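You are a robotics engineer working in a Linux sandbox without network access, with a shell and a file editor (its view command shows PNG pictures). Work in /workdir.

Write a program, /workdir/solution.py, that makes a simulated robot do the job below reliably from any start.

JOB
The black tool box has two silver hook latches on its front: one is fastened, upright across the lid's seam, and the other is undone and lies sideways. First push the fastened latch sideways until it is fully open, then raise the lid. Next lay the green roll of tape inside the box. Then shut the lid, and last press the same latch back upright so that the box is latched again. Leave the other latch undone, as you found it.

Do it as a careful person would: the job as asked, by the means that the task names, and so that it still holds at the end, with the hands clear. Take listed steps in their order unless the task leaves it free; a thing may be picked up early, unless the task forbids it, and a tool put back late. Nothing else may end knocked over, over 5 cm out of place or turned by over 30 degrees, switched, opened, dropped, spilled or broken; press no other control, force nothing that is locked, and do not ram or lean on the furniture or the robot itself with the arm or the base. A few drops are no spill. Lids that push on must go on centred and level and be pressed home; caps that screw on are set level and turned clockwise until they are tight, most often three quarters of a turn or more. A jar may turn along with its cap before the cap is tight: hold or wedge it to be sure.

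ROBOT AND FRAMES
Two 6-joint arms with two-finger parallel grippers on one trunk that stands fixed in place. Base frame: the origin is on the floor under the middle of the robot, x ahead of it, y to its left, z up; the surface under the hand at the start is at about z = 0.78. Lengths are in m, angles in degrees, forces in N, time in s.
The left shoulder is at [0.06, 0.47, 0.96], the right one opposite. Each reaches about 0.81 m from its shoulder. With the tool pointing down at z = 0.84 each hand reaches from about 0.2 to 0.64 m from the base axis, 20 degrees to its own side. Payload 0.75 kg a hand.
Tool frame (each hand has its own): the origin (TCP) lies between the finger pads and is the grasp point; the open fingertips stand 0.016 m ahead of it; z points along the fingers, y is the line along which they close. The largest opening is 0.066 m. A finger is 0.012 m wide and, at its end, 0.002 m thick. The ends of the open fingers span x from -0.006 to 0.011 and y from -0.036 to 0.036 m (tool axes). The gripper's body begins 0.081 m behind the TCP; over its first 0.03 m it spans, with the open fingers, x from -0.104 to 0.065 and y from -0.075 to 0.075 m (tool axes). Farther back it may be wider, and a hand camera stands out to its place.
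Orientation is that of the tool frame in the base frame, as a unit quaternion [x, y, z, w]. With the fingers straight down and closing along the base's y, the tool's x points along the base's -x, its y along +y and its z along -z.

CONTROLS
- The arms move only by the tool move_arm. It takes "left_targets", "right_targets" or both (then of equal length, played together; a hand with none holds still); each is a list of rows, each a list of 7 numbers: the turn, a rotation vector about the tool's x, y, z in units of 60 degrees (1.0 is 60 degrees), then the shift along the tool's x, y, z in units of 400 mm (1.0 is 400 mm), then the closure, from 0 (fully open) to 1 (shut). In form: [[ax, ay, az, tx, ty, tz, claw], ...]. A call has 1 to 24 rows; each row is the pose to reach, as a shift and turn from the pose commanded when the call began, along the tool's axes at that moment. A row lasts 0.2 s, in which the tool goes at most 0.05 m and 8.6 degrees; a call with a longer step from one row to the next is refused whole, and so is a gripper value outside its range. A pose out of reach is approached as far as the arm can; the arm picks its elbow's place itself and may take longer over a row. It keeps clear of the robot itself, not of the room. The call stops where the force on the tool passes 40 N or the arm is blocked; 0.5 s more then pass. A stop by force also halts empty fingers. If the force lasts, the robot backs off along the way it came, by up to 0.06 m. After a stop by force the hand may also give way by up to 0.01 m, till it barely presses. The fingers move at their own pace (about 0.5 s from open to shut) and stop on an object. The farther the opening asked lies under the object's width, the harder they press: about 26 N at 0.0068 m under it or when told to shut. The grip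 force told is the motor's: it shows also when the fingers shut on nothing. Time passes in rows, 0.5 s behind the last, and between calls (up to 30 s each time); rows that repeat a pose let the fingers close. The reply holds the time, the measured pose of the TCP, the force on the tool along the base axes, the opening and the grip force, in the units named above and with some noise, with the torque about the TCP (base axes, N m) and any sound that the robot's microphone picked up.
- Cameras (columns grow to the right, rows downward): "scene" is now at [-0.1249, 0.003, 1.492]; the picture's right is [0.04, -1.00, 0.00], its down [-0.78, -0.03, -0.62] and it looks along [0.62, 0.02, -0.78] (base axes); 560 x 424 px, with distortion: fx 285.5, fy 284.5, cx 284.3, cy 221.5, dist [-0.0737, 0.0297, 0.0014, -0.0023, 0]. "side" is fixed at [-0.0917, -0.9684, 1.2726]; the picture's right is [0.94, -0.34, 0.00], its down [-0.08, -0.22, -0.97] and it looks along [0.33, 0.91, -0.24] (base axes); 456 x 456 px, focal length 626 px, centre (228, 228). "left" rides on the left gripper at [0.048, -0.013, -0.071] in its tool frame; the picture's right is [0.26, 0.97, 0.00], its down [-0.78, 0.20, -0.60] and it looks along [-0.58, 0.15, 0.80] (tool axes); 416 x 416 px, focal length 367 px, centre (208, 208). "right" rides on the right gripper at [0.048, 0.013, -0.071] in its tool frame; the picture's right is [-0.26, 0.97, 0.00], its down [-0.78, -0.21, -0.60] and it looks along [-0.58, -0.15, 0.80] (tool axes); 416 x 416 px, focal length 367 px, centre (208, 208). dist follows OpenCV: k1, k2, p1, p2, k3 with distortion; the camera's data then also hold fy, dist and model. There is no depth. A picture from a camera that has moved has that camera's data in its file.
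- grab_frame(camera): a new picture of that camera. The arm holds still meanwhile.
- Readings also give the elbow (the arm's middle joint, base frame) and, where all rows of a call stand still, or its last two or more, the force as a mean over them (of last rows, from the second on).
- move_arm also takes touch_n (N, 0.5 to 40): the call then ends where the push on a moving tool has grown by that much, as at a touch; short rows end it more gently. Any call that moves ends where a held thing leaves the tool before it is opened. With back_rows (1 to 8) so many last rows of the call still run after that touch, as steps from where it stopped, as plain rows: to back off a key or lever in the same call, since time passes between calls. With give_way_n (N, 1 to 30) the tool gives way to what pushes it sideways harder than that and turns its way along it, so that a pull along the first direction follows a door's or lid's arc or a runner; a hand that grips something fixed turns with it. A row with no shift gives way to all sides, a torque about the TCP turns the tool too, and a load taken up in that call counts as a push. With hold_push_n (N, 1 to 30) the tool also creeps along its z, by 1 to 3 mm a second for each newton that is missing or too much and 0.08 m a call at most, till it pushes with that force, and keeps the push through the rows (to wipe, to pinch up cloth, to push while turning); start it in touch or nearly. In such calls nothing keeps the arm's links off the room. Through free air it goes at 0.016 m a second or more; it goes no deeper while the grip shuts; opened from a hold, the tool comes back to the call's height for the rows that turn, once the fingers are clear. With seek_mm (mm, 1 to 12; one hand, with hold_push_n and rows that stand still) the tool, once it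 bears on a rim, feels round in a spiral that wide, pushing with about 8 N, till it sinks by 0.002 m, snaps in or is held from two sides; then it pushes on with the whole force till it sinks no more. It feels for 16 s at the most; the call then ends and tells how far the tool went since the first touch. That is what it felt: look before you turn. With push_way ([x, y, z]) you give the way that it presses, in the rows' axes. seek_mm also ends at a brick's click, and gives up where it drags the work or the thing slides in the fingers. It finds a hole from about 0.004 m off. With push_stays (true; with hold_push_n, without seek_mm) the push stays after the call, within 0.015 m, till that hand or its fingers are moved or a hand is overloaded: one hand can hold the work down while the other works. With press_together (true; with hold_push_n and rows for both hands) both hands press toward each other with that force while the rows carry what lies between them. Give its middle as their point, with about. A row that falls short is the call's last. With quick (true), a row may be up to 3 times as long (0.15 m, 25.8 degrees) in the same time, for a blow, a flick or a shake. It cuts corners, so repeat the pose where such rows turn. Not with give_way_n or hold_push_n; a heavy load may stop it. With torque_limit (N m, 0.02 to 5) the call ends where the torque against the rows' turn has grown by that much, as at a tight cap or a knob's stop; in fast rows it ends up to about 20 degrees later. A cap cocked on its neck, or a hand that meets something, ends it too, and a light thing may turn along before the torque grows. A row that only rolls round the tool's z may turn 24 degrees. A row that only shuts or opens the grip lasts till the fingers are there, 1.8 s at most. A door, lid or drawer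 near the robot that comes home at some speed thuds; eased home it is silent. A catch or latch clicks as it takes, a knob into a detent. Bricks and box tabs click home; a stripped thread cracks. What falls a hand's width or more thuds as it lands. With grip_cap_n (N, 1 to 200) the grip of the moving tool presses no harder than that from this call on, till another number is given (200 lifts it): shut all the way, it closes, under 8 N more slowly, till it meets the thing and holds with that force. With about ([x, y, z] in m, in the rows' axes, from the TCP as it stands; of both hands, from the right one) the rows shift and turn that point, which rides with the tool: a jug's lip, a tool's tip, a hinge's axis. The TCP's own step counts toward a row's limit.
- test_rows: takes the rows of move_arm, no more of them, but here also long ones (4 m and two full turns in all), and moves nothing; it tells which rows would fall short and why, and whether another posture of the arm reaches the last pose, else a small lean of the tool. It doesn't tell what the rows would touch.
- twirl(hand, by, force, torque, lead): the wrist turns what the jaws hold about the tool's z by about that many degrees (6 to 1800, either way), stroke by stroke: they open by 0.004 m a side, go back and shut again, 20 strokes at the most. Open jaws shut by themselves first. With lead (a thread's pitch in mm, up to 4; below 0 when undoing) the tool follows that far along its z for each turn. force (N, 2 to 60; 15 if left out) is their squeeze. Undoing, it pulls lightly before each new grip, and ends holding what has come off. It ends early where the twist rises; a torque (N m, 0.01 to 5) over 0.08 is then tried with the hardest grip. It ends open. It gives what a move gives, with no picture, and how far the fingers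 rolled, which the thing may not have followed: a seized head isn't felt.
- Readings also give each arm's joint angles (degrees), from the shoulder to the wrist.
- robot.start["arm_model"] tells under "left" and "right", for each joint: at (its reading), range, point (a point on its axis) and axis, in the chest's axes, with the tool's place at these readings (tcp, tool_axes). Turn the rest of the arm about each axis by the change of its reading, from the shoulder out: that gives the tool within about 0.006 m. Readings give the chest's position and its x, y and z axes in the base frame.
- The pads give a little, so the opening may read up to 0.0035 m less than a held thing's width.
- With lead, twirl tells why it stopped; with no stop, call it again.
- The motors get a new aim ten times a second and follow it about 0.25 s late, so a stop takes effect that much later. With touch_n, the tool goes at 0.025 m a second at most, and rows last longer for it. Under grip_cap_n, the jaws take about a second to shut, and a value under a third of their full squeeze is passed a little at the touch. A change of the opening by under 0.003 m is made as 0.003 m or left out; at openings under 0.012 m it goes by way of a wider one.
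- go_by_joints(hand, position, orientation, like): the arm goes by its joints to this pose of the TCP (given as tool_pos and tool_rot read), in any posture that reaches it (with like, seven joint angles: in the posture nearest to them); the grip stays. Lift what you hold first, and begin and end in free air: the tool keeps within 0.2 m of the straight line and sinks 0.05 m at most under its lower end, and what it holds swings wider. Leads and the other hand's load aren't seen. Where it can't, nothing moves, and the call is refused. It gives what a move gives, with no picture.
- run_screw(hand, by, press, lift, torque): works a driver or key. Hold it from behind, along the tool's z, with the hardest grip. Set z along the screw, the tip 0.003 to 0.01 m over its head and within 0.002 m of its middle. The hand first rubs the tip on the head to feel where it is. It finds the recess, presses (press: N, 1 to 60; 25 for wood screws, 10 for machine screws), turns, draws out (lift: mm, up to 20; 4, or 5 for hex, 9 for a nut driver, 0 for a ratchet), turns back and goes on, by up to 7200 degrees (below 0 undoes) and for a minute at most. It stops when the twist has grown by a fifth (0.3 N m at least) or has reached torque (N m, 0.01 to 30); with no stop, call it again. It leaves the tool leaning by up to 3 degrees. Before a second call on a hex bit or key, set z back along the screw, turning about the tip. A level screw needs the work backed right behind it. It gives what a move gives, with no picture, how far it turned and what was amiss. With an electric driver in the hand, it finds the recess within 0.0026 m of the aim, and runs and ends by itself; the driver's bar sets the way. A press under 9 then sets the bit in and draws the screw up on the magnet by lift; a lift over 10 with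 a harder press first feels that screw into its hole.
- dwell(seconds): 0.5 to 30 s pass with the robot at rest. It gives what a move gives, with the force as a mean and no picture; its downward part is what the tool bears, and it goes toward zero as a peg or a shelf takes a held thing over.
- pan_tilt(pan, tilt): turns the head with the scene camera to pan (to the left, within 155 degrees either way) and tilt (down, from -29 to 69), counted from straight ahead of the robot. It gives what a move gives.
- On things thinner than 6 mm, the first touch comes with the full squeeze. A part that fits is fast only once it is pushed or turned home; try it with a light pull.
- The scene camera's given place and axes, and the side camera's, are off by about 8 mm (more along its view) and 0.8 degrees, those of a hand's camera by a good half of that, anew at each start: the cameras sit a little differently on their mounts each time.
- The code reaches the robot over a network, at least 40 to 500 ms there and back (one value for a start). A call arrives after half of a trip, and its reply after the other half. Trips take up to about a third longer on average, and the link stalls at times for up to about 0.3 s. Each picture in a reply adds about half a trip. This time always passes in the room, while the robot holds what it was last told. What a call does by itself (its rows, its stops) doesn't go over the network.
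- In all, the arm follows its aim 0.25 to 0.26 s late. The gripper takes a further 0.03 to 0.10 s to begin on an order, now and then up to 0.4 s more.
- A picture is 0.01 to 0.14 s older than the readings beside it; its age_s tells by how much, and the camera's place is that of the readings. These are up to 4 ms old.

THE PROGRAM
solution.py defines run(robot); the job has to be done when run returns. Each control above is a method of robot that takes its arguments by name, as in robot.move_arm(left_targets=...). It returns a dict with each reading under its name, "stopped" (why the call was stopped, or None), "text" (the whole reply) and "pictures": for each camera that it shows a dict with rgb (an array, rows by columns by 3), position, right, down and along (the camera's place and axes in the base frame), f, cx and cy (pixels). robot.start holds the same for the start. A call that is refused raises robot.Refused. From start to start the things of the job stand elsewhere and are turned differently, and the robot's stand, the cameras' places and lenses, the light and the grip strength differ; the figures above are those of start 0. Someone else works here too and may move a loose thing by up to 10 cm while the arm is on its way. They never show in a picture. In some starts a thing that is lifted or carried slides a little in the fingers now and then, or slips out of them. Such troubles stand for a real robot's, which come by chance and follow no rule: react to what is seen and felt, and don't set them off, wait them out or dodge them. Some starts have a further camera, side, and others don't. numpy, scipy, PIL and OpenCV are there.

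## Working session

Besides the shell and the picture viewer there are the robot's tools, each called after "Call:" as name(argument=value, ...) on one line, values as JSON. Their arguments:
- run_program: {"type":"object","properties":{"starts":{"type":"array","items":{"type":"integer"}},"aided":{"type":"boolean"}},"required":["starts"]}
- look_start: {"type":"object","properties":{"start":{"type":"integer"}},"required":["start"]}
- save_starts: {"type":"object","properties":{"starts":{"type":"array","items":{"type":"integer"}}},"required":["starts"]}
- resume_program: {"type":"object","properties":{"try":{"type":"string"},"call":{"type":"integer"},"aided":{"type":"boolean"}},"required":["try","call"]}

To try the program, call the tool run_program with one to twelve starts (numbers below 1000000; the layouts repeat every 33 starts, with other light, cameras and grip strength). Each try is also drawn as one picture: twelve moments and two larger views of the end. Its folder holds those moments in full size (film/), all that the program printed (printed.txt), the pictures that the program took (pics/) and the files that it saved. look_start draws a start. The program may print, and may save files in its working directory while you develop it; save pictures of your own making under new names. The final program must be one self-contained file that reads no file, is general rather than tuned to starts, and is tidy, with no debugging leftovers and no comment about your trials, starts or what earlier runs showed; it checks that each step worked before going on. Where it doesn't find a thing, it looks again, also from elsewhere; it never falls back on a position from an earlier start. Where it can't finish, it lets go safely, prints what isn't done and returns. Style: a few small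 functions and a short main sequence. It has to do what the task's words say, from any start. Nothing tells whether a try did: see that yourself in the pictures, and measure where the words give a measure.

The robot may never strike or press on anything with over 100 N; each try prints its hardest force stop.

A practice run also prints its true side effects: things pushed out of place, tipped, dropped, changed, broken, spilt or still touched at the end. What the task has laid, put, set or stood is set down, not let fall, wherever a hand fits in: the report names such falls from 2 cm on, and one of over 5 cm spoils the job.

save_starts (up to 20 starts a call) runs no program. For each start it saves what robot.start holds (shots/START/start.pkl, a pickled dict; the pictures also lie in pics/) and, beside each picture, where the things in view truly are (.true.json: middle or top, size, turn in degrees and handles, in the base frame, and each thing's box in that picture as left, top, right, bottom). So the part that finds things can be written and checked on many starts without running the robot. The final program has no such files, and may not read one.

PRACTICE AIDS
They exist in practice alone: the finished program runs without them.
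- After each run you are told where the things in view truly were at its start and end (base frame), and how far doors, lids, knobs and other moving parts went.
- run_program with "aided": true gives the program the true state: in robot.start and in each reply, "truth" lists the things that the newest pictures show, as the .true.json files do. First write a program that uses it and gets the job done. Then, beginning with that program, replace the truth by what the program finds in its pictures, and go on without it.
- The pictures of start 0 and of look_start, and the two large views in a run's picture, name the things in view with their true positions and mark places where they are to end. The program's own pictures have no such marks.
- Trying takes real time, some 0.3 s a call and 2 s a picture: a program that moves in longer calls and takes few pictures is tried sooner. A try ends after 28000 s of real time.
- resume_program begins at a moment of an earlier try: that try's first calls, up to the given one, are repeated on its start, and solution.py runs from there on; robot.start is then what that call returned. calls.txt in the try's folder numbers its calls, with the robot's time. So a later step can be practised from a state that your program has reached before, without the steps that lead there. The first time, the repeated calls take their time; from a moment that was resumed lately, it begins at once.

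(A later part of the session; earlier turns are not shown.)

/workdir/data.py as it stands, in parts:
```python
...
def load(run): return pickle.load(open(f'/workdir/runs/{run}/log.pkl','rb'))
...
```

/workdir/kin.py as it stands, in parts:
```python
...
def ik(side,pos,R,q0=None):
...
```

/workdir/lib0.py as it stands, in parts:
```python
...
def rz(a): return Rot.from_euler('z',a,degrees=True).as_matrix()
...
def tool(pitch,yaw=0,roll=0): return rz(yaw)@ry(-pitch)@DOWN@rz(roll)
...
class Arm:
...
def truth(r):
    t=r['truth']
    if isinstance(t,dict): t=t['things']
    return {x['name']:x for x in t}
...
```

View /workdir/start0/pics/000_scene.png

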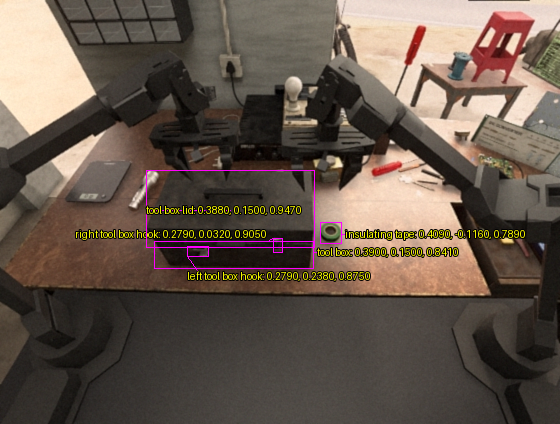

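View /workdir/runs/004_start0/film.png

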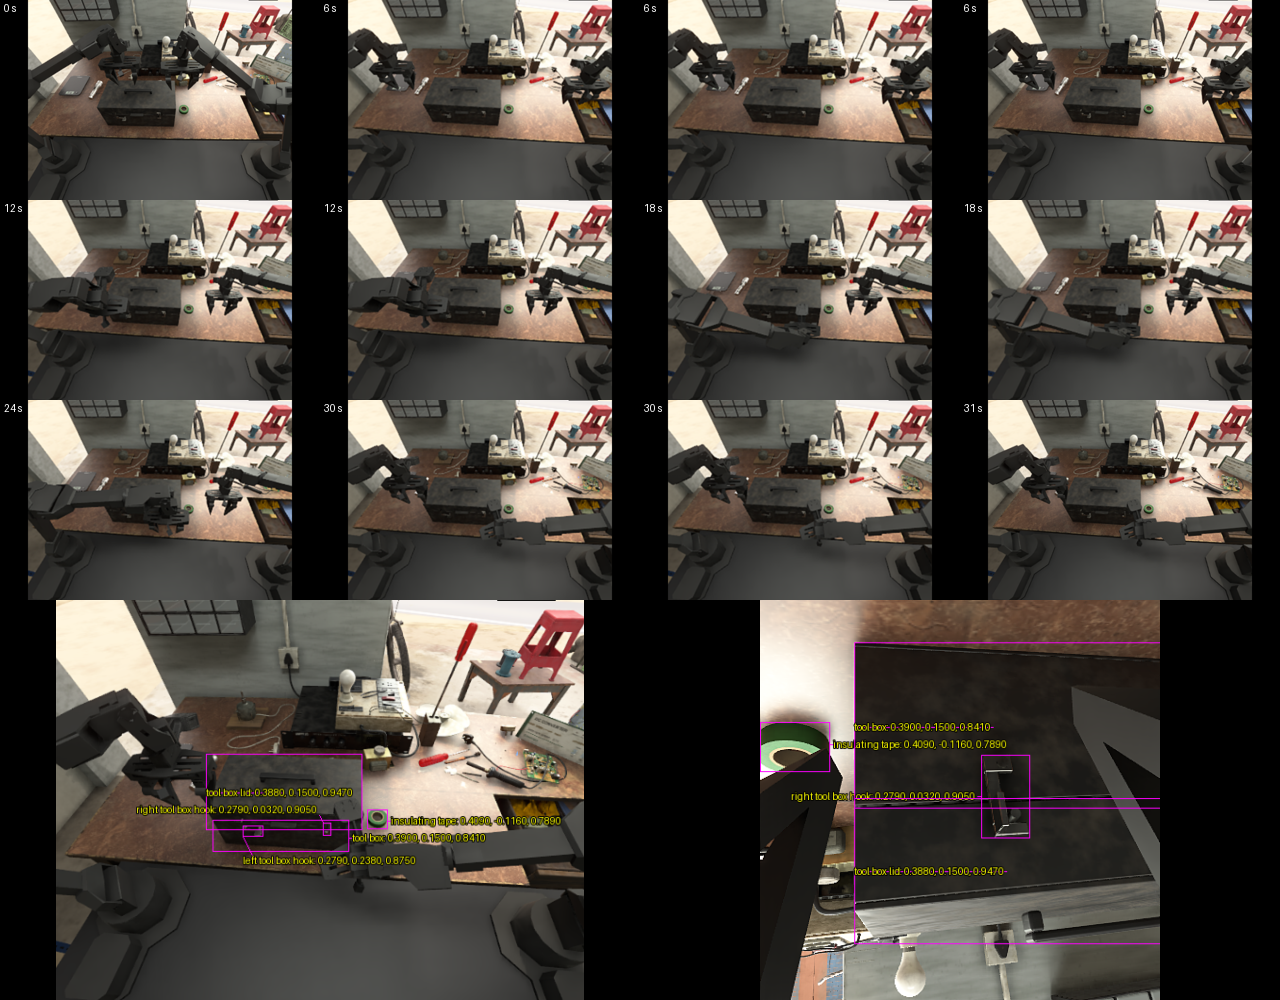

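```bash
cd /workdir && cat summ.py; python3 summ.py | head -40; python3 -c "
import pickle,json
D=pickle.load(open('shots/0/start.pkl','rb'));print(D.keys());print(json.dumps(D['arm_model']['left']))
for t in json.load(open('shots/0/pics/000_scene.true.json'))['things']: print(t)
"
```

```text
import json,pickle,glob,os
for s in sorted(int(x) for x in os.listdir('shots')):
    d=pickle.load(open(f'shots/{s}/start.pkl','rb'))
    T={}
    for f in glob.glob(f'shots/{s}/pics/*.true.json'):
        for t in json.load(open(f))['things']: T[t['name']]=t
    b=T['tool box'];t=T.get('insulating tape');l=T['tool box lid']
    print(s,'box',b['centre'],b['size'],b['yaw'],'tape',t and (t['centre'],t['size']),'L',T['left tool box hook']['now'],T['left tool box hook']['pivot'],T['left tool box hook']['axis'],'R',T['right tool box hook']['now'],T['right tool box hook']['pivot'],l['pivot'],l['shut_open'],list(d['pictures']),d['head pan, tilt'],d['chest position'])
0 box [0.39, 0.15, 0.841] [0.4, 0.208, 0.123] -90.0 tape ([0.409, -0.116, 0.789], [0.062, 0.062, 0.019]) L 90.0 [0.282, 0.262, 0.881] [1.0, 0.0, 0.0] R 0.0 [0.282, 0.038, 0.881] [0.496, 0.15, 0.904] [0.0, 105.0] ['scene', 'right', 'left', 'side'] [2.1, 51.5] [-0.0, -0.0, 0.9601]
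1 box [0.39, 0.1, 0.841] [0.4, 0.208, 0.123] -90.0 tape ([0.293, -0.311, 0.789], [0.062, 0.062, 0.019]) L 90.0 [0.282, 0.212, 0.881] [1.0, 0.0, 0.0] R 0.0 [0.282, -0.012, 0.881] [0.496, 0.1, 0.904] [0.0, 105.0] ['scene', 'right', 'left', 'side'] [10.8, 47.0] [-0.0001, -0.0, 0.9599]
2 box [0.39, 0.15, 0.841] [0.4, 0.208, 0.123] -90.0 tape ([0.331, -0.115, 0.789], [0.062, 0.062, 0.019]) L 90.0 [0.282, 0.262, 0.881] [1.0, 0.0, 0.0] R 0.0 [0.282, 0.038, 0.881] [0.496, 0.15, 0.904] [0.0, 105.0] ['scene', 'right', 'left', 'side'] [5.3, 50.8] [-0.0001, 0.0001, 0.96]
3 box [0.334, 0.165, 0.841] [0.4, 0.208, 0.123] -99.0 tape ([0.283, -0.157, 0.789], [0.062, 0.062, 0.019]) L 90.0 [0.245, 0.292, 0.881] [0.99, -0.16, 0.0] R 0.0 [0.21, 0.071, 0.881] [0.439, 0.148, 0.904] [0.0, 105.0] ['scene', 'right', 'left', 'side'] [2.2, 57.6] [0.0001, 0.0001, 0.9599]
4 box [0.39, 0.15, 0.841] [0.4, 0.208, 0.123] -90.0 tape ([0.263, -0.229, 0.789], [0.062, 0.062, 0.019]) L 90.0 [0.282, 0.262, 0.881] [1.0, 0.0, 0.0] R 0.0 [0.282, 0.038, 0.881] [0.496, 0.15, 0.904] [0.0, 105.0] ['scene', 'right', 'left', 'side'] [-2.0, 55.5] [-0.0001, 0.0, 0.96]
5 box [0.314, 0.116, 0.841] [0.4, 0.208, 0.123] -86.0 tape ([0.363, -0.242, 0.789], [0.062, 0.062, 0.019]) L 90.0 [0.198, 0.22, 0.881] [1.0, 0.07, 0.0] R 0.0 [0.214, -0.003, 0.881] [0.42, 0.124, 0.904] [0.0, 105.0] ['scene', 'right', 'left', 'side'] [12.5, 48.8] [-0.0002, 0.0, 0.96]
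6 box [0.39, 0.1, 0.841] [0.4, 0.208, 0.123] -90.0 tape ([0.306, -0.148, 0.789], [0.062, 0.062, 0.019]) L 90.0 [0.282, 0.212, 0.881] [1.0, 0.0, 0.0] R 0.0 [0.282, -0.012, 0.881] [0.496, 0.1, 0.904] [0.0, 105.0] ['scene', 'right', 'left', 'side'] [-2.2, 53.8] [-0.0, -0.0, 0.96]
7 box [0.39, 0.15, 0.841] [0.4, 0.208, 0.123] -90.0 tape ([0.364, -0.265, 0.789], [0.062, 0.062, 0.019]) L 90.0 [0.282, 0.262, 0.881] [1.0, 0.0, 0.0] R 0.0 [0.282, 0.038, 0.881] [0.496, 0.15, 0.904] [0.0, 105.0] ['scene', 'right', 'left', 'side'] [15.7, 57.8] [0.0, 0.0001, 0.96]
8 box [0.342, 0.208, 0.841] [0.4, 0.208, 0.123] -85.0 tape ([0.279, -0.27, 0.789], [0.062, 0.062, 0.019]) L 90.0 [0.224, 0.31, 0.881] [1.0, 0.09, 0.0] R 0.0 [0.245, 0.087, 0.881] [0.448, 0.218, 0.904] [0.0, 105.0] ['scene', 'right', 'left', 'side'] [12.1, 43.5] [-0.0, -0.0, 0.96]
9 box [0.39, 0.15, 0.841] [0.4, 0.208, 0.123] -90.0 tape ([0.388, -0.162, 0.789], [0.062, 0.062, 0.019]) L 90.0 [0.282, 0.262, 0.881] [1.0, 0.0, 0.0] R 0.0 [0.282, 0.038, 0.881] [0.496, 0.15, 0.904] [0.0, 105.0] ['scene', 'right', 'left', 'side'] [14.8, 54.8] [-0.0, 0.0, 0.9601]
10 box [0.44, 0.15, 0.841] [0.4, 0.208, 0.123] -90.0 tape ([0.469, -0.216, 0.789], [0.062, 0.062, 0.019]) L 90.0 [0.332, 0.262, 0.881] [1.0, 0.0, 0.0] R 0.0 [0.332, 0.038, 0.881] [0.546, 0.15, 0.904] [0.0, 105.0] ['scene', 'right', 'left', 'side'] [16.6, 41.7] [0.0001, 0.0001, 0.9599]
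11 box [0.39, 0.15, 0.841] [0.4, 0.208, 0.123] -90.0 tape ([0.302, -0.137, 0.789], [0.062, 0.062, 0.019]) L 90.0 [0.282, 0.262, 0.881] [1.0, 0.0, 0.0] R 0.0 [0.282, 0.038, 0.881] [0.496, 0.15, 0.904] [0.0, 105.0] ['scene', 'right', 'left', 'side'] [25.6, 59.8] [0.0001, -0.0001, 0.9602]
12 box [0.348, 0.137, 0.841] [0.4, 0.208, 0.123] -91.0 tape ([0.265, -0.307, 0.789], [0.062, 0.062, 0.019]) L 90.0 [0.242, 0.25, 0.881] [1.0, -0.01, 0.0] R 0.0 [0.238, 0.027, 0.881] [0.454, 0.136, 0.904] [0.0, 105.0] ['scene', 'right', 'left', 'side'] [-4.3, 54.0] [-0.0001, 0.0002, 0.9602]
13 box [0.387, 0.221, 0.841] [0.4, 0.208, 0.123] -97.0 tape ([0.459, -0.141, 0.789], [0.062, 0.062, 0.019]) L 90.0 [0.293, 0.345, 0.881] [0.99, -0.12, 0.0] R 0.0 [0.266, 0.123, 0.881] [0.492, 0.208, 0.904] [0.0, 105.0] ['scene', 'right', 'left', 'side'] [16.2, 41.6] [0.0002, 0.0, 0.96]
14 box [0.39, 0.15, 0.841] [0.4, 0.208, 0.123] -90.0 tape ([0.306, -0.137, 0.789], [0.062, 0.062, 0.019]) L 90.0 [0.282, 0.262, 0.881] [1.0, 0.0, 0.0] R 0.0 [0.282, 0.038, 0.881] [0.496, 0.15, 0.904] [0.0, 105.0] ['scene', 'right', 'left', 'side'] [11.0, 50.8] [-0.0002, 0.0001, 0.9601]
15 box [0.353, 0.13, 0.841] [0.4, 0.208, 0.123] -88.0 tape ([0.474, -0.167, 0.789], [0.062, 0.062, 0.019]) L 90.0 [0.242, 0.239, 0.881] [1.0, 0.03, 0.0] R 0.0 [0.249, 0.015, 0.881] [0.459, 0.133, 0.904] [0.0, 105.0] ['scene', 'right', 'left', 'side'] [4.7, 51.0] [0.0001, -0.0002, 0.9599]
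16 box [0.39, 0.15, 0.841] [0.4, 0.208, 0.123] -90.0 tape ([0.4, -0.124, 0.789], [0.062, 0.062, 0.019]) L 90.0 [0.282, 0.262, 0.881] [1.0, 0.0, 0.0] R 0.0 [0.282, 0.038, 0.881] [0.496, 0.15, 0.904] [0.0, 105.0] ['scene', 'right', 'left', 'side'] [23.0, 43.8] [0.0001, 0.0, 0.96]
17 box [0.335, 0.138, 0.841] [0.4, 0.208, 0.123] -83.0 tape ([0.282, -0.212, 0.789], [0.062, 0.062, 0.019]) L 90.0 [0.215, 0.237, 0.881] [0.99, 0.11, 0.0] R 0.0 [0.24, 0.014, 0.881] [0.44, 0.15, 0.904] [0.0, 105.0] ['scene', 'right', 'left', 'side'] [11.9, 55.7] [-0.0001, 0.0001, 0.9601]
18 box [0.375, 0.063, 0.841] [0.4, 0.208, 0.123] -90.0 tape ([0.41, -0.29, 0.789], [0.062, 0.062, 0.019]) L 90.0 [0.267, 0.175, 0.881] [1.0, 0.0, 0.0] R 0.0 [0.267, -0.049, 0.881] [0.481, 0.063, 0.904] [0.0, 105.0] ['scene', 'right', 'left', 'side'] [-10.3, 41.7] [-0.0, 0.0, 0.96]
19 box [0.345, 0.06, 0.841] [0.4, 0.208, 0.123] -98.0 tape ([0.377, -0.223, 0.789], [0.062, 0.062, 0.019]) L 90.0 [0.254, 0.186, 0.881] [0.99, -0.14, 0.0] R 0.0 [0.222, -0.035, 0.881] [0.45, 0.045, 0.904] [0.0, 105.0] ['scene', 'right', 'left', 'side'] [18.6, 55.8] [0.0001, -0.0002, 0.9601]
20 box [0.39, 0.1, 0.841] [0.4, 0.208, 0.123] -90.0 tape ([0.284, -0.278, 0.789], [0.062, 0.062, 0.019]) L 90.0 [0.282, 0.212, 0.881] [1.0, 0.0, 0.0] R 0.0 [0.282, -0.012, 0.881] [0.496, 0.1, 0.904] [0.0, 105.0] ['scene', 'right', 'left', 'side'] [-1.6, 54.3] [0.0001, -0.0, 0.96]
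21 box [0.327, 0.156, 0.841] [0.4, 0.208, 0.123] -92.0 tape ([0.455, -0.256, 0.789], [0.062, 0.062, 0.019]) L 90.0 [0.223, 0.271, 0.881] [1.0, -0.03, 0.0] R 0.0 [0.216, 0.047, 0.881] [0.433, 0.153, 0.904] [0.0, 105.0] ['scene', 'right', 'left', 'side'] [13.5, 45.1] [-0.0001, -0.0001, 0.96]
22 box [0.339, 0.224, 0.841] [0.4, 0.208, 0.123] -85.0 tape ([0.255, -0.066, 0.789], [0.062, 0.062, 0.019]) L 90.0 [0.222, 0.327, 0.881] [1.0, 0.08, 0.0] R 0.0 [0.241, 0.103, 0.881] [0.445, 0.233, 0.904] [0.0, 105.0] ['scene', 'right', 'left', 'side'] [10.4, 51.3] [0.0001, 0.0001, 0.96]
23 box [0.39, 0.1, 0.841] [0.4, 0.208, 0.123] -90.0 tape ([0.363, -0.25, 0.789], [0.062, 0.062, 0.019]) L 90.0 [0.282, 0.212, 0.881] [1.0, 0.0, 0.0] R 0.0 [0.282, -0.012, 0.881] [0.496, 0.1, 0.904] [0.0, 105.0] ['scene', 'right', 'left', 'side'] [-6.8, 41.2] [0.0002, 0.0, 0.96]
24 box [0.39, 0.15, 0.841] [0.4, 0.208, 0.123] -90.0 tape ([0.351, -0.177, 0.789], [0.062, 0.062, 0.019]) L 90.0 [0.282, 0.262, 0.881] [1.0, 0.0, 0.0] R 0.0 [0.282, 0.038, 0.881] [0.496, 0.15, 0.904] [0.0, 105.0] ['scene', 'right', 'left', 'side'] [2.4, 47.5] [0.0, -0.0002, 0.96]
25 box [0.37, 0.143, 0.841] [0.4, 0.208, 0.123] -75.0 tape ([0.413, -0.298, 0.789], [0.062, 0.062, 0.019]) L 90.0 [0.237, 0.224, 0.881] [0.97, 0.25, 0.0] R 0.0 [0.293, 0.008, 0.881] [0.473, 0.17, 0.904] [0.0, 105.0] ['scene', 'right', 'left', 'side'] [14.3, 42.4] [-0.0, -0.0, 0.9598]
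26 box [0.44, 0.15, 0.841] [0.4, 0.208, 0.123] -90.0 tape ([0.423, -0.126, 0.789], [0.062, 0.062, 0.019]) L 90.0 [0.332, 0.262, 0.881] [1.0, 0.0, 0.0] R 0.0 [0.332, 0.038, 0.881] [0.546, 0.15, 0.904] [0.0, 105.0] ['scene', 'right', 'left', 'side'] [10.6, 51.6] [-0.0001, 0.0002, 0.96]
27 box [0.36, 0.129, 0.841] [0.4, 0.208, 0.123] -92.0 tape ([0.254, -0.239, 0.789], [0.062, 0.062, 0.019]) L 90.0 [0.256, 0.244, 0.881] [1.0, -0.03, 0.0] R 0.0 [0.248, 0.021, 0.881] [0.466, 0.125, 0.904] [0.0, 105.0] ['scene', 'right', 'left', 'side'] [7.7, 43.5] [0.0001, 0.0, 0.96]
28 box [0.375, 0.141, 0.841] [0.4, 0.208, 0.123] -80.0 tape ([0.468, -0.243, 0.789], [0.062, 0.062, 0.019]) L 90.0 [0.249, 0.232, 0.881] [0.98, 0.18, 0.0] R 0.0 [0.288, 0.012, 0.881] [0.479, 0.159, 0.904] [0.0, 105.0] ['scene', 'right', 'left', 'side'] [7.5, 49.5] [0.0001, 0.0001, 0.9601]
29 box [0.346, 0.106, 0.841] [0.4, 0.208, 0.123] -94.0 tape ([0.499, -0.183, 0.789], [0.062, 0.062, 0.019]) L 90.0 [0.245, 0.225, 0.881] [1.0, -0.06, 0.0] R 0.0 [0.231, 0.001, 0.881] [0.452, 0.099, 0.904] [0.0, 105.0] ['scene', 'right', 'left', 'side'] [19.4, 54.2] [-0.0, -0.0, 0.9601]
30 box [0.39, 0.15, 0.841] [0.4, 0.208, 0.123] -90.0 tape ([0.265, -0.217, 0.789], [0.062, 0.062, 0.019]) L 90.0 [0.282, 0.262, 0.881] [1.0, 0.0, 0.0] R 0.0 [0.282, 0.038, 0.881] [0.496, 0.15, 0.904] [0.0, 105.0] ['scene', 'right', 'left', 'side'] [7.9, 47.7] [0.0002, -0.0, 0.96]
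31 box [0.39, 0.15, 0.841] [0.4, 0.208, 0.123] -90.0 tape ([0.299, -0.203, 0.789], [0.062, 0.062, 0.019]) L 90.0 [0.282, 0.262, 0.881] [1.0, 0.0, 0.0] R 0.0 [0.282, 0.038, 0.881] [0.496, 0.15, 0.904] [0.0, 105.0] ['scene', 'right', 'left', 'side'] [15.9, 55.9] [0.0002, 0.0001, 0.96]
32 box [0.32, 0.186, 0.841] [0.4, 0.208, 0.123] -83.0 tape ([0.343, -0.085, 0.789], [0.062, 0.062, 0.019]) L 90.0 [0.199, 0.283, 0.881] [0.99, 0.13, 0.0] R 0.0 [0.227, 0.061, 0.881] [0.425, 0.199, 0.904] [0.0, 105.0] ['scene', 'right', 'left', 'side'] [14.6, 57.9] [-0.0001, 0.0, 0.9599]
33 box [0.39, 0.15, 0.841] [0.4, 0.208, 0.123] -90.0 tape ([0.409, -0.116, 0.789], [0.062, 0.062, 0.019]) L 90.0 [0.282, 0.262, 0.881] [1.0, 0.0, 0.0] R 0.0 [0.282, 0.038, 0.881] [0.496, 0.15, 0.904] [0.0, 105.0] ['scene', 'right', 'left', 'side'] [13.6, 42.4] [0.0, -0.0, 0.96]
34 box [0.39, 0.1, 0.841] [0.4, 0.208, 0.123] -90.0 tape ([0.293, -0.311, 0.789], [0.062, 0.062, 0.019]) L 90.0 [0.282, 0.212, 0.881] [1.0, 0.0, 0.0] R 0.0 [0.282, -0.012, 0.881] [0.496, 0.1, 0.904] [0.0, 105.0] ['scene', 'right', 'left', 'side'] [2.5, 48.3] [0.0001, -0.0002, 0.96]
35 box [0.39, 0.15, 0.841] [0.4, 0.208, 0.123] -90.0 tape ([0.331, -0.115, 0.789], [0.062, 0.062, 0.019]) L 90.0 [0.282, 0.262, 0.881] [1.0, 0.0, 0.0] R 0.0 [0.282, 0.038, 0.881] [0.496, 0.15, 0.904] [0.0, 105.0] ['scene', 'right', 'left', 'side'] [-0.8, 49.5] [-0.0, 0.0001, 0.96]
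36 box [0.334, 0.165, 0.841] [0.4, 0.208, 0.123] -99.0 tape ([0.283, -0.157, 0.789], [0.062, 0.062, 0.019]) L 90.0 [0.245, 0.293, 0.881] [0.99, -0.16, 0.0] R 0.0 [0.21, 0.071, 0.881] [0.439, 0.148, 0.904] [0.0, 105.0] ['scene', 'right', 'left', 'side'] [21.5, 54.1] [-0.0001, -0.0001, 0.9602]
37 box [0.39, 0.15, 0.841] [0.4, 0.208, 0.123] -90.0 tape ([0.263, -0.229, 0.789], [0.062, 0.062, 0.019]) L 90.0 [0.282, 0.262, 0.881] [1.0, 0.0, 0.0] R 0.0 [0.282, 0.038, 0.881] [0.496, 0.15, 0.904] [0.0, 105.0] ['scene', 'right', 'left', 'side'] [1.9, 51.8] [0.0001, -0.0001, 0.9602]
38 box [0.314, 0.116, 0.841] [0.4, 0.208, 0.123] -86.0 tape ([0.363, -0.242, 0.789], [0.062, 0.062, 0.019]) L 90.0 [0.198, 0.22, 0.881] [1.0, 0.07, 0.0] R 0.0 [0.214, -0.003, 0.881] [0.42, 0.123, 0.904] [0.0, 105.0] ['scene', 'right', 'left', 'side'] [8.7, 57.9] [0.0001, 0.0001, 0.9602]
39 box [0.39, 0.1, 0.841] [0.4, 0.208, 0.123] -90.0 tape ([0.306, -0.148, 0.789], [0.062, 0.062, 0.019]) L 90.0 [0.282, 0.212, 0.881] [1.0, 0.0, 0.0] R 0.0 [0.282, -0.012, 0.881] [0.496, 0.1, 0.904] [0.0, 105.0] ['scene', 'right', 'left', 'side'] [15.3, 54.3] [0.0, -0.0001, 0.9601]
dict_keys(['stopped', 'text', 'time', 'left_tool_pos', 'left_tool_rot', 'left_wrist_force', 'left_wrist_torque', 'left_grip_width', 'left_grasp_force', 'left_joint angles', 'left_elbow', 'right_tool_pos', 'right_tool_rot', 'right_wrist_force', 'right_wrist_torque', 'right_grip_width', 'right_grasp_force', 'right_joint angles', 'right_elbow', 'chest position', 'chest axes', 'head pan, tilt', 'pictures', 'arm_model'])
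{"at": [49.94, 6.97, 0.0, 69.9, 0.02, 103.72, 49.88], "range": [[-175.0, 175.0], [-104.0, 70.0], [0.0, 0.0], [2.0, 178.0], [-175.0, 175.0], [-105.0, 126.0], [-175.0, 175.0]], "point": [[0.06, 0.47, -0.048], [0.06, 0.47, 0.0], [0.06, 0.47, 0.0], [0.1215, 0.3969, 0.2906], [0.2468, 0.2478, 0.336], [0.3095, 0.1733, 0.3587], [0.3088, 0.1741, 0.254]], "axis": [[0.0, 0.0, -1.0], [0.7654, 0.6436, 0.0], [0.0, 0.0, 0.0], [0.7654, 0.6436, 0.0], [-0.6267, 0.7454, -0.2272], [0.7655, 0.6435, -0.0004], [0.0069, -0.0076, 0.9999]], "slides": [false, false, false, false, false, false, false], "tcp": [0.3082, 0.1748, 0.159], "tool_axes": [[-1.0, 0.0004, 0.0061], [0.0004, 1.0, 0.0076], [-0.0061, 0.0076, -1.0]]}
{'name': 'right tool box hook', 'centre': [0.279, 0.032, 0.905], 'moves': 'turns', 'axis': [1.0, 0.0, 0.0], 'pivot': [0.282, 0.038, 0.881], 'now': 0.0, 'shut_open': [0.0, 90.0], 'box': [273, 238, 282, 252]}
{'name': 'tool box lid', 'centre': [0.388, 0.15, 0.947], 'moves': 'turns', 'axis': [0.0, 1.0, 0.0], 'pivot': [0.496, 0.15, 0.904], 'now': -0.0, 'shut_open': [0.0, 105.0], 'box': [146, 170, 314, 247]}
{'name': 'insulating tape', 'centre': [0.409, -0.116, 0.789], 'size': [0.062, 0.062, 0.019], 'yaw': -10.0, 'tilt': 0, 'foot_top_z': [0.78, 0.799], 'box': [320, 222, 341, 243]}
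{'name': 'left tool box hook', 'centre': [0.279, 0.238, 0.875], 'moves': 'turns', 'axis': [1.0, 0.0, 0.0], 'pivot': [0.282, 0.262, 0.881], 'now': 90.0, 'shut_open': [0.0, 90.0], 'box': [187, 246, 208, 256]}
{'name': 'tool box', 'centre': [0.39, 0.15, 0.841], 'size': [0.4, 0.208, 0.123], 'yaw': -90.0, 'tilt': 0, 'foot_top_z': [0.78, 0.903], 'box': [154, 241, 313, 268]}
{'name': 'spare heating element', 'centre': [0.578, 0.109, 0.793], 'size': [0.036, 0.036, 0.093], 'yaw': 60.0, 'tilt': 97, 'foot_top_z': [0.766, 0.82]}
{'name': 'steel parts dish', 'centre': [0.57, 0.28, 0.801], 'size': [0.15, 0.146, 0.042], 'yaw': -90.0, 'tilt': 0, 'foot_top_z': [0.78, 0.822]}
{'name': 'stick of solder', 'centre': [0.59, 0.17, 0.782], 'size': [0.008, 0.16, 0.005], 'yaw': -84.0, 'tilt': 0, 'foot_top_z': [0.78, 0.785]}
{'name': 'soldering iron rest', 'centre': [0.569, -0.03, 0.8], 'size': [0.07, 0.15, 0.039], 'yaw': -90.0, 'tilt': 0, 'foot_top_z': [0.78, 0.819]}
```

```bash
cd /workdir && cat > e3.py <<'EOF'
def run(robot):
    T=truth(robot.start);h=T['right tool box hook'];piv=np.array(h['pivot']);yaw=T['tool box']['yaw']+90;B=rz(yaw)
    L=Arm(robot,'left');R=Arm(robot,'right');D=[]
    R.go([0.25,-0.33,1.08],tool(0),say=False)
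    L.go([0.15,0.2,1.1],tool(20),say=False)
    def go(p,Rr,**kw):
        r=L.go(p,Rr,say=False,**kw);D.append((np.array(p),Rr,{k:v for k,v in r.items() if k not in('truth','pictures')}));return r
    P=piv+B@[-0.07,0,0.05];O=tool(50,yaw-15)
    go(P,O)
    for ax in range(3):
        for d in list(range(0,21,4))+list(range(16,-21,-4))+list(range(-16,1,4)):
            go(P+np.eye(3)[ax]*d/1000,O)
    for k in range(3):
        r=robot.dwell(seconds=1);print(r['left_tool_pos'])
    print(r['text'])
    r=go(P+[0,0.05,0],O,touch_n=1);print(r['text'])
    r=robot.move_arm(left_targets=[[0]*7]);print(r['text'])
    r=robot.go_by_joints(hand='left',position=list(map(float,P)),orientation=list(map(float,Rot.from_matrix(O).as_quat())));print(P,r['text'])
    r=robot.test_rows(left_targets=[[0,0,0,0,0,1.5,0]]);print(r)
    pickle.dump(D,open('lag.pkl','wb'))
EOF
cat lib0.py e3.py > solution.py
```

```text
(no output)
```

Call:
run_program(starts=[0], aided=true)

```text
start 0: the program ran to its end; ended at 62 s after 73 calls; force stops 0; side effects: none; picture: runs/005_start0/film.png
truly, at the start (base frame, m): right tool box hook middle [0.279, 0.032, 0.905], turned to 0.0 degrees (shut 0.0, open 90.0); tool box lid middle [0.388, 0.15, 0.947], turned to -0.0 degrees (shut 0.0, open 105.0); insulating tape middle [0.409, -0.116, 0.789], turned -10.0 degrees; left tool box hook middle [0.279, 0.238, 0.875], turned to 90.0 degrees (shut 0.0, open 90.0); tool box middle [0.39, 0.15, 0.841], turned -90.0 degrees; spare heating element middle [0.578, 0.109, 0.793], turned 60.0 degrees; steel parts dish middle [0.57, 0.28, 0.801], turned -90.0 degrees; stick of solder middle [0.59, 0.17, 0.782], turned -84.0 degrees; soldering iron rest middle [0.569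, -0.03, 0.8], turned -90.0 degrees
truly, at the end (base frame, m): right tool box hook middle [0.279, 0.032, 0.905], turned to 0.0 degrees (shut 0.0, open 90.0); tool box lid middle [0.388, 0.15, 0.947], turned to -0.0 degrees (shut 0.0, open 105.0); insulating tape middle [0.409, -0.116, 0.789], turned -10.0 degrees; left tool box hook middle [0.279, 0.238, 0.875], turned to 90.0 degrees (shut 0.0, open 90.0); tool box middle [0.39, 0.15, 0.841], turned -90.0 degrees; spare heating element middle [0.578, 0.109, 0.793], turned 60.0 degrees; soldering iron rest middle [0.569, -0.03, 0.8], turned -90.0 degrees; new pointed soldering bit middle [0.586, 0.05, 0.783], turned -90.0 degrees; stick of solder middle [0.59, 0.17, 0.782], turned -84.0 degrees
truly, parts that move: right tool box hook turns from 0 (shut) to 90 (open) degrees: 0 at the start, 0 to 0 on the way, 0 at the end; tool box lid turns from 0 (shut) to 105 (open) degrees: -0 at the start, -0 to -0 on the way, -0 at the end; left tool box hook turns from 0 (shut) to 90 (open) degrees: 90 at the start, 90 to 90 on the way, 90 at the end
 0.899, -0.043, 0.418]
left_wrist_force: [0.3, 1.3, -1.5]
left_wrist_torque: [0.01, -0.09, -0.13]
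left_grip_width: 0.0659
left_grasp_force: 0.1
left_joint angles: [89.3, 18.1, 0.0, 107.9, -60.9, 57.6, 109.9]
left_elbow: [0.0621, 0.32, 1.2271]
right_tool_pos: [0.2484, -0.3308, 1.0813]
right_tool_rot: [0.003, 1.0, 0.005, -0.003]
right_wrist_force: [0.8, 1.9, 2.1]
right_wrist_torque: [-0.08, -0.06, -0.02]
right_grip_width: 0.0659
right_grasp_force: 0.0
right_joint angles: [35.9, -23.5, 0.0, 109.3, 0.7, 94.2, 36.2]
right_elbow: [0.0072, -0.5081, 1.2589]
chest position: [-0.0, -0.0, 0.9601]
chest axes: [[1.0, 0.0, 0.0], [0.0, 1.0, 0.0], [0.0, 0.0, 1.0]]
head pan, tilt: [2.1, 51.5]
{'stopped': None, 'text': 'left hand would fall short: row 1 (row 1: joint 2 at its end (1 is at the shoulder); short by 0.234 m and 0.0 degrees; no clear posture reaches the last pose from here)', 'left hand would fall short': 'row 1 (row 1: joint 2 at its end (1 is at the shoulder); short by 0.234 m and 0.0 degrees; no clear posture reaches the last pose from here)', 'truth': [{'name': 'right tool box hook', 'centre': [0.279, 0.032, 0.905], 'moves': 'turns', 'axis': [1.0, 0.0, 0.0], 'pivot': [0.282, 0.038, 0.881], 'now': 0.0, 'shut_open': [0.0, 90.0]}, {'name': 'tool box lid', 'centre': [0.388, 0.15, 0.947], 'moves': 'turns', 'axis': [0.0, 1.0, 0.0], 'pivot': [0.496, 0.15, 0.904], 'now': -0.0, 'shut_open': [0.0, 105.0]}, {'name': 'insulating tape', 'centre': [0.409, -0.116, 0.789], 'size': [0.062, 0.062, 0.019], 'yaw': -10.0, 'tilt': 0, 'foot_top_z': [0.78, 0.799]}, {'name': 'left tool box hook', 'centre': [0.279, 0.238, 0.875], 'moves': 'turns', 'axis': [1.0, 0.0, 0.0], 'pivot': [0.282, 0.262, 0.881], 'now': 90.0, 'shut_open': [0.0, 90.0]}, {'name': 'tool box', 'centre': [0.39, 0.15, 0.841], 'size': [0.4, 0.208, 0.123], 'yaw': -90.0, 'tilt': 0, 'foot_top_z': [0.78, 0.903]}, {'name': 'spare heating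 element', 'centre': [0.578, 0.109, 0.793], 'size': [0.036, 0.036, 0.093], 'yaw': 60.0, 'tilt': 97, 'foot_top_z': [0.766, 0.82]}, {'name': 'soldering iron rest', 'centre': [0.569, -0.03, 0.8], 'size': [0.07, 0.15, 0.039], 'yaw': -90.0, 'tilt': 0, 'foot_top_z': [0.78, 0.819]}, {'name': 'new pointed soldering bit', 'centre': [0.586, 0.05, 0.783], 'size': [0.007, 0.007, 0.072], 'yaw': -90.0, 'tilt': 90, 'foot_top_z': [0.779, 0.788]}, {'name': 'stick of solder', 'centre': [0.59, 0.17, 0.782], 'size': [0.008, 0.16, 0.005], 'yaw': -84.0, 'tilt': 0, 'foot_top_z': [0.78, 0.785]}], 'pictures': {}}
```

```bash
cd /workdir && grep -v '^right\|^chest\|^head' runs/005_start0/printed.txt | cut -c1-250 | head -50; cat > l1.py <<'EOF'
from kin import *
np.set_printoptions(precision=2,suppress=True,linewidth=170)
D=pickle.load(open('runs/005_start0/lag.pkl','rb'))
for p,R,r in D:
    q=np.array(r['left_joint angles']);pm=np.array(r['left_tool_pos']);Rm=Rot.from_quat(r['left_tool_rot']).as_matrix()
    qm,_=ik('left',pm,Rm,q);qc,_=ik('left',p,R,q);i=[0,1,3,4,5,6]
    print((p-D[0][0])*1000,'err',((pm-p)*1000).round(1),'qc',qc[i].round(1),'lag',(qc-qm)[i],np.array(r['left_wrist_force']))
print((qm-q))
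EOF
python3 l1.py
```

```text
[0.2131, 0.0404, 0.9186]
[0.213, 0.0401, 0.9193]
[0.2133, 0.0398, 0.9199]
time: 59.9
left_tool_pos: [0.2133, 0.0398, 0.9199]
left_tool_rot: [0.127, 0.898, -0.043, 0.419]
left_wrist_force: [0.3, -2.6, -7.7]
left_mean force: [0.77, -2.33, -8.17]
left_wrist_torque: [-0.2, 0.11, -0.33]
left_grip_width: 0.0659
left_grasp_force: 0.0
left_joint angles: [89.3, 18.5, 0.0, 107.7, -61.2, 57.6, 110.1]
left_elbow: [0.0621, 0.319, 1.226]
time: 60.8
left_tool_pos: [0.2128, 0.0411, 0.9209]
left_tool_rot: [0.127, 0.898, -0.043, 0.418]
left_wrist_force: [0.8, 11.1, -1.0]
left_wrist_torque: [-0.06, -0.09, -0.15]
left_grip_width: 0.0659
left_grasp_force: 0.0
left_joint angles: [89.3, 18.1, 0.0, 108.0, -61.0, 57.6, 109.9]
left_elbow: [0.0621, 0.32, 1.2271]
left joints allow a turn about the tool's z of: [280.0, -60.0]
stopped in row 1 (left hand): the force on the tool changed by as much as was asked; the commanded pose now lies on the row's line, as far along as the tool got
time: 61.6
left_tool_pos: [0.2128, 0.0409, 0.921]
left_tool_rot: [0.127, 0.898, -0.043, 0.418]
left_wrist_force: [-0.1, 10.1, -0.6]
left_mean force: [-0.02, 10.69, -0.41]
left_wrist_torque: [-0.1, -0.06, -0.11]
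left_grip_width: 0.0659
left_grasp_force: 0.0
left_joint angles: [89.3, 18.1, 0.0, 107.9, -60.9, 57.6, 109.9]
left_elbow: [0.0621, 0.32, 1.2271]
left joints allow a turn about the tool's z of: [280.0, -60.0]
[0.212 0.038 0.931] time: 62.4
left_tool_pos: [0.2126, 0.0409, 0.9209]
left_tool_rot: [0.126, 0.899, -0.043, 0.418]
left_wrist_force: [0.3, 1.3, -1.5]
left_wrist_torque: [0.01, -0.09, -0.13]
left_grip_width: 0.0659
left_grasp_force: 0.1
left_joint angles: [89.3, 18.1, 0.0, 107.9, -60.9, 57.6, 109.9]
left_elbow: [0.0621, 0.32, 1.2271]
{'stopped': None, 'text': 'left hand would fall short: row 1 (row 1: joint 2 at its end (1 is at the shoulder); short by 0.234 m and 0.0 degrees; no clear posture reaches the last pose from here)', 'left hand would fall short': 'row 1 (row 1: joint 2
[0. 0. 0.] err [-1.3  5.   1. ] qc [ 89.4  17.1 107.4 -60.7  57.7 110.1] lag [-0.28  0.61 -0.78 -0.11 -0.61 -0.17] [-1.7 13.1  2.1]
[0. 0. 0.] err [-1.   3.9  1.2] qc [ 89.4  17.1 107.4 -60.7  57.7 110.1] lag [-0.28  0.53 -0.76  0.29 -0.46 -0.14] [-0.4 11.3  1.3]
[4. 0. 0.] err [-1.5  2.9  2.2] qc [ 88.8  17.1 107.4 -60.9  57.3 109.8] lag [-0.35  0.49 -0.45  0.11 -0.63 -0.15] [-2.3 13.7  1.5]
[8. 0. 0.] err [-0.8  2.7  2.3] qc [ 88.2  17.1 107.3 -61.1  56.9 109.5] lag [-0.22  0.47 -0.34 -0.03 -0.58 -0.04] [-1.4 12.4  2.9]
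[12.  0.  0.] err [-0.5  2.3  2.7] qc [ 87.6  17.1 107.3 -61.2  56.5 109.2] lag [-0.16  0.53 -0.36  0.07 -0.42 -0.23] [-2.4  7.3  3.2]
[16.  0.  0.] err [-0.4  2.4  2.4] qc [ 87.   17.2 107.3 -61.4  56.  108.9] lag [-0.18  0.46 -0.38  0.18 -0.48 -0.2 ] [-2.3  9.2  2.9]
[20.  0.  0.] err [0.2 2.  2.5] qc [ 86.5  17.2 107.2 -61.6  55.6 108.6] lag [-0.09  0.4  -0.27  0.18 -0.44 -0.11] [-2.6 10.3  2.8]
[16.  0.  0.] err [1.7 1.1 2.4] qc [ 87.   17.2 107.3 -61.4  56.  108.9] lag [ 0.19  0.44 -0.32  0.36  0.13  0.18] [ 0.6 11.2  2. ]
[12.  0.  0.] err [2.1 0.8 2.6] qc [ 87.6  17.1 107.3 -61.2  56.5 109.2] lag [ 0.22  0.39 -0.24  0.43  0.09  0.44] [ 1.3 11.2  0.7]
[8. 0. 0.] err [2.1 0.3 3.1] qc [ 88.2  17.1 107.3 -61.1  56.9 109.5] lag [ 0.22  0.39 -0.14  0.42  0.08  0.38] [2.8 5.6 1.8]
[4. 0. 0.] err [2.1 0.7 2.9] qc [ 88.8  17.1 107.4 -60.9  57.3 109.8] lag [ 0.21  0.38 -0.16  0.38 -0.    0.42] [1.4 6.7 0.4]
[0. 0. 0.] err [2.1 0.3 3. ] qc [ 89.4  17.1 107.4 -60.7  57.7 110.1] lag [ 0.23  0.44 -0.24  0.51  0.2   0.25] [2.1 6.5 0.7]
[-4.  0.  0.] err [2.7 0.4 2.9] qc [ 90.   17.1 107.4 -60.5  58.1 110.3] lag [ 0.3   0.39 -0.19  0.47  0.16  0.37] [2.5 4.4 1.3]
[-8.  0.  0.] err [3.  0.5 2.8] qc [ 90.5  17.1 107.4 -60.3  58.5 110.6] lag [ 0.34  0.4  -0.22  0.5   0.2   0.37] [1.5 2.6 1.3]
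[-12.   0.   0.] err [2.9 0.7 2.8] qc [ 91.1  17.1 107.4 -60.2  59.  110.9] lag [ 0.33  0.44 -0.28  0.51  0.19  0.34] [1.3 3.  2. ]
[-16.   0.   0.] err [2.4 0.9 2.9] qc [ 91.7  17.1 107.3 -60.   59.4 111.2] lag [ 0.26  0.53 -0.41  0.57  0.25  0.2 ] [2.3 4.9 1.7]
[-20.   0.   0.] err [3.1 0.7 2.8] qc [ 92.3  17.1 107.3 -59.8  59.8 111.4] lag [ 0.37  0.55 -0.47  0.68  0.44  0.13] [1.3 8.4 1.1]
[-16.   0.   0.] err [0.9 1.3 2.7] qc [ 91.7  17.1 107.3 -60.   59.4 111.2] lag [ 0.02  0.51 -0.44  0.49  0.01 -0.15] [-0.2  6.4  1.9]
[-12.   0.   0.] err [0.7 1.7 2.6] qc [ 91.1  17.1 107.4 -60.2  59.  110.9] lag [-0.03  0.43 -0.32  0.32 -0.27 -0.09] [-0.5  6.6  2.3]
[-8.  0.  0.] err [0.4 1.6 2.4] qc [ 90.5  17.1 107.4 -60.3  58.5 110.6] lag [-0.08  0.32 -0.16  0.16 -0.45 -0.06] [-2.3  8.4  3.9]
[-4.  0.  0.] err [0.2 1.7 2.4] qc [ 90.   17.1 107.4 -60.5  58.1 110.3] lag [-0.1   0.34 -0.19  0.16 -0.47 -0.09] [-0.9  8.   3.6]
[0. 0. 0.] err [0.  1.3 2.2] qc [ 89.4  17.1 107.4 -60.7  57.7 110.1] lag [-0.13  0.26 -0.1   0.15 -0.49 -0.1 ] [-1.5  7.6  3.7]
[0. 0. 0.] err [0.  1.1 2.2] qc [ 89.4  17.1 107.4 -60.7  57.7 110.1] lag [-0.13  0.23 -0.05  0.14 -0.5  -0.08] [-2.3  6.4  3.2]
[0. 4. 0.] err [ 0.6 -0.8  0. ] qc [ 89.4  16.5 108.4 -60.9  57.5 110.4] lag [-0.06 -0.33  0.32  0.24 -0.41  0.19] [-0.4 -6.9  1.9]
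[0. 8. 0.] err [ 0.6 -0.7 -4.4] qc [ 89.4  15.9 109.3 -61.1  57.4 110.8] lag [-0.04 -0.97  0.43  0.11 -0.45  0.31] [ -1.  -11.8  -0.2]
[ 0. 12.  0.] err [ 0.9 -0.1 -9.4] qc [ 89.4  15.2 110.3 -61.3  57.2 111.2] lag [-0.02 -1.6   0.26  0.35 -0.32  0.01] [ -1.1 -14.9  -3.9]
[ 0. 16.  0.] err [  0.9   0.4 -10.1] qc [ 89.3  14.6 111.3 -61.5  57.  111.5] lag [ 0.01 -1.63  0.2   0.24 -0.3   0.05] [ -0.9 -16.3  -4.5]
[ 0. 20.  0.] err [ 1.1  0.5 -8.7] qc [ 89.3  14.  112.2 -61.7  56.8 111.9] lag [ 0.   -1.5   0.23  0.25 -0.43  0.17] [ -0.4 -16.   -3.9]
[ 0. 16.  0.] err [ 1.2  3.8 -7.8] qc [ 89.3  14.6 111.3 -61.5  57.  111.5] lag [ 0.05 -0.78 -0.67  0.5  -0.13 -0.18] [-0.6  3.1 -4.6]
[ 0. 12.  0.] err [ 1.1  2.1 -2.8] qc [ 89.4  15.2 110.3 -61.3  57.2 111.2] lag [ 0.03 -0.2  -0.54  0.65  0.   -0.26] [-0.8 10.  -2. ]
[0. 8. 0.] err [0.7 0.9 1.5] qc [ 89.4  15.9 109.3 -61.1  57.4 110.8] lag [ 0.03  0.42 -0.57  0.71  0.31 -0.28] [-0.4 14.4  1. ]
[0. 4. 0.] err [0.9 2.1 1.4] qc [ 89.4  16.5 108.4 -60.9  57.5 110.4] lag [ 0.05  0.55 -0.78  0.7   0.28 -0.29] [ 0.5 14.2 -0.2]
[0. 0. 0.] err [1.2 1.4 1.9] qc [ 89.4  17.1 107.4 -60.7  57.7 110.1] lag [ 0.11  0.57 -0.71  0.74  0.42 -0.14] [-0.3 13.6  0.7]
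[ 0. -4.  0.] err [1.5 1.1 2.7] qc [ 89.4  17.7 106.4 -60.5  57.9 109.7] lag [ 0.16  0.53 -0.4   0.41  0.19  0.1 ] [ 0.8 14.9  0.3]
[ 0. -8.  0.] err [1.3 1.7 2.3] qc [ 89.4  18.3 105.4 -60.3  58.1 109.3] lag [ 0.13  0.58 -0.58  0.47  0.24 -0.04] [ 0.5 14.2  0. ]
[  0. -12.   0.] err [1.3 3.2 2.4] qc [ 89.4  19.  104.4 -60.1  58.3 108.9] lag [ 0.12  0.75 -0.83  0.44  0.13 -0.15] [ 1.3 15.   0.5]
[  0. -16.   0.] err [1.3 2.8 2.6] qc [ 89.4  19.6 103.4 -59.9  58.5 108.5] lag [ 0.09  0.71 -0.79  0.55  0.11 -0.11] [ 0.5 14.6 -0.1]
[  0. -20.   0.] err [1.4 3.  2.5] qc [ 89.4  20.2 102.3 -59.7  58.7 108.1] lag [ 0.1   0.73 -0.85  0.57  0.15 -0.15] [ 0.2 14.5  0.3]
[  0. -16.   0.] err [ 1.5 -1.   2.2] qc [ 89.4  19.6 103.4 -59.9  58.5 108.5] lag [ 0.11  0.07  0.16  0.39 -0.02  0.21] [ 0.7 -4.4  3.1]
[  0. -12.   0.] err [ 1.7 -0.1 -2.5] qc [ 89.4  19.  104.4 -60.1  58.3 108.9] lag [ 0.14 -0.5   0.14  0.28 -0.12  0.07] [-0.5 -8.6  0.7]
[ 0. -8.  0.] err [ 1.8  0.3 -7. ] qc [ 89.4  18.3 105.4 -60.3  58.1 109.3] lag [ 0.11 -1.23  0.33  0.19 -0.44  0.24] [ -0.8 -13.   -2.7]
[ 0. -4.  0.] err [ 1.6  1.1 -9.8] qc [ 89.4  17.7 106.4 -60.5  57.9 109.7] lag [ 0.09 -1.52  0.22  0.14 -0.43  0.2 ] [ -0.6 -16.4  -4.5]
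[0. 0. 0.] err [ 1.6  2.  -9.4] qc [ 89.4  17.1 107.4 -60.7  57.7 110.1] lag [ 0.1  -1.35  0.01  0.16 -0.41  0.16] [ -0.9 -16.1  -4.5]
[0. 0. 0.] err [ 1.5  2.1 -9.4] qc [ 89.4  17.1 107.4 -60.7  57.7 110.1] lag [ 0.1  -1.25 -0.15  0.26 -0.24  0.12] [ -0.3 -15.3  -4.6]
[0. 0. 4.] err [  1.7   2.  -11.5] qc [ 89.4  16.7 107.1 -60.3  58.  109.4] lag [ 0.14 -1.46 -0.3   0.49  0.01 -0.14] [ 0.3 -9.2 -6.9]
[0. 0. 8.] err [  1.2   2.7 -12.9] qc [ 89.4  16.3 106.9 -60.   58.4 108.7] lag [ 0.12 -1.4  -0.64  0.55  0.28 -0.19] [ 0.7 -3.  -9.1]
[ 0.  0. 12.] err [  1.2   2.7 -14. ] qc [ 89.4  15.9 106.6 -59.6  58.7 108. ] lag [ 0.09 -1.52 -0.75  0.74  0.33 -0.21] [  1.4   0.  -10. ]
[ 0.  0. 16.] err [  1.2   2.5 -12.7] qc [ 89.4  15.5 106.3 -59.3  59.1 107.3] lag [ 0.08 -1.42 -0.62  0.59  0.17 -0.06] [  0.2  -0.3 -10. ]
[ 0.  0. 20.] err [  1.4   2.1 -13.4] qc [ 89.4  15.1 106.  -58.9  59.4 106.6] lag [ 0.1  -1.56 -0.56  0.62  0.18 -0.22] [ 2.7 -0.3 -9.4]
[ 0.  0. 16.] err [ 1.3  1.8 -9. ] qc [ 89.4  15.5 106.3 -59.3  59.1 107.3] lag [ 0.12 -1.09 -0.24  0.2  -0.07  0.27] [-0.6 -2.7 -4.6]
[ 0.  0. 12.] err [ 1.4  1.1 -4.3] qc [ 89.4  15.9 106.6 -59.6  58.7 108. ] lag [ 0.06 -0.73  0.1   0.15 -0.46  0.24] [-0.7 -4.4 -1.6]
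[0. 0. 8.] err [ 1.4  0.3 -0. ] qc [ 89.4  16.3 106.9 -60.   58.4 108.7] lag [ 0.08 -0.26  0.31 -0.02 -0.51  0.44] [ 0.3 -6.8  1.5]
[0. 0. 4.] err [ 1.2 -0.1  3.3] qc [ 89.4  16.7 107.1 -60.3  58.  109.4] lag [ 0.03  0.14  0.3   0.1  -0.52  0.25] [ 0.7 -4.8  3.2]
[0. 0. 0.] err [1.  0.6 5.5] qc [ 89.4  17.1 107.4 -60.7  57.7 110.1] lag [ 0.    0.54  0.16  0.04 -0.58  0.16] [-0.5 -2.4  5.5]
[ 0.  0. -4.] err [ 0.8 -0.6  6. ] qc [ 89.4  17.5 107.6 -61.1  57.4 110.8] lag [-0.03  0.52  0.24  0.22 -0.45  0.09] [-1.5 -2.5  5.9]
[ 0.  0. -8.] err [ 0.9 -0.3  6.1] qc [ 89.4  18.  107.9 -61.5  57.1 111.5] lag [-0.02  0.58  0.16  0.23 -0.44  0.08] [-0.7 -2.1  6.1]
[  0.   0. -12.] err [ 0.9 -0.4  6.2] qc [ 89.4  18.4 108.1 -61.9  56.7 112.2] lag [ 0.01  0.69  0.01  0.35 -0.21  0.16] [-2.1 -3.1  6. ]
[  0.   0. -16.] err [ 0.6 -0.6  5.5] qc [ 89.4  18.9 108.3 -62.2  56.4 112.9] lag [-0.06  0.51  0.14  0.28 -0.38  0.07] [-1. -2.  6.]
[  0.   0. -20.] err [ 1.4 -1.   5.2] qc [ 89.4  19.3 108.5 -62.6  56.1 113.6] lag [ 0.06  0.42  0.21  0.32 -0.29  0.11] [-1.9 -1.9  6.1]
[  0.   0. -16.] err [ 1.4 -0.9  0.9] qc [ 89.4  18.9 108.3 -62.2  56.4 112.9] lag [ 0.09  0.02 -0.15  0.83  0.22 -0.41] [0.1 1.8 1.6]
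[  0.   0. -12.] err [ 1.4  0.7 -3.9] qc [ 89.4  18.4 108.1 -61.9  56.7 112.2] lag [ 0.12 -0.47 -0.3   0.65  0.21 -0.29] [ 0.7  3.  -1.9]
[ 0.  0. -8.] err [ 1.3  1.9 -8.1] qc [ 89.4  18.  107.9 -61.5  57.1 111.5] lag [ 0.13 -0.89 -0.47  0.56  0.25 -0.13] [-0.5  0.7 -6.1]
[ 0.  0. -4.] err [  1.3   3.4 -12. ] qc [ 89.4  17.5 107.6 -61.1  57.4 110.8] lag [ 0.08 -1.36 -0.57  0.52 -0.   -0.18] [ 1.4  0.8 -9.4]
[0. 0. 0.] err [  1.2   2.6 -12.9] qc [ 89.4  17.1 107.4 -60.7  57.7 110.1] lag [ 0.09 -1.49 -0.57  0.63  0.2  -0.01] [ 0.1  0.  -8.6]
[ 0. 50.  0.] err [  0.8 -46.9 -10.1] qc [ 89.3   9.4 119.1 -63.1  55.7 114.3] lag [ 0.01 -8.7  11.15 -2.12 -1.79  4.47] [ 0.8 11.1 -1. ]
[-0.03 -0.01  0.   -0.02  0.04 -0.07 -0.08]
```

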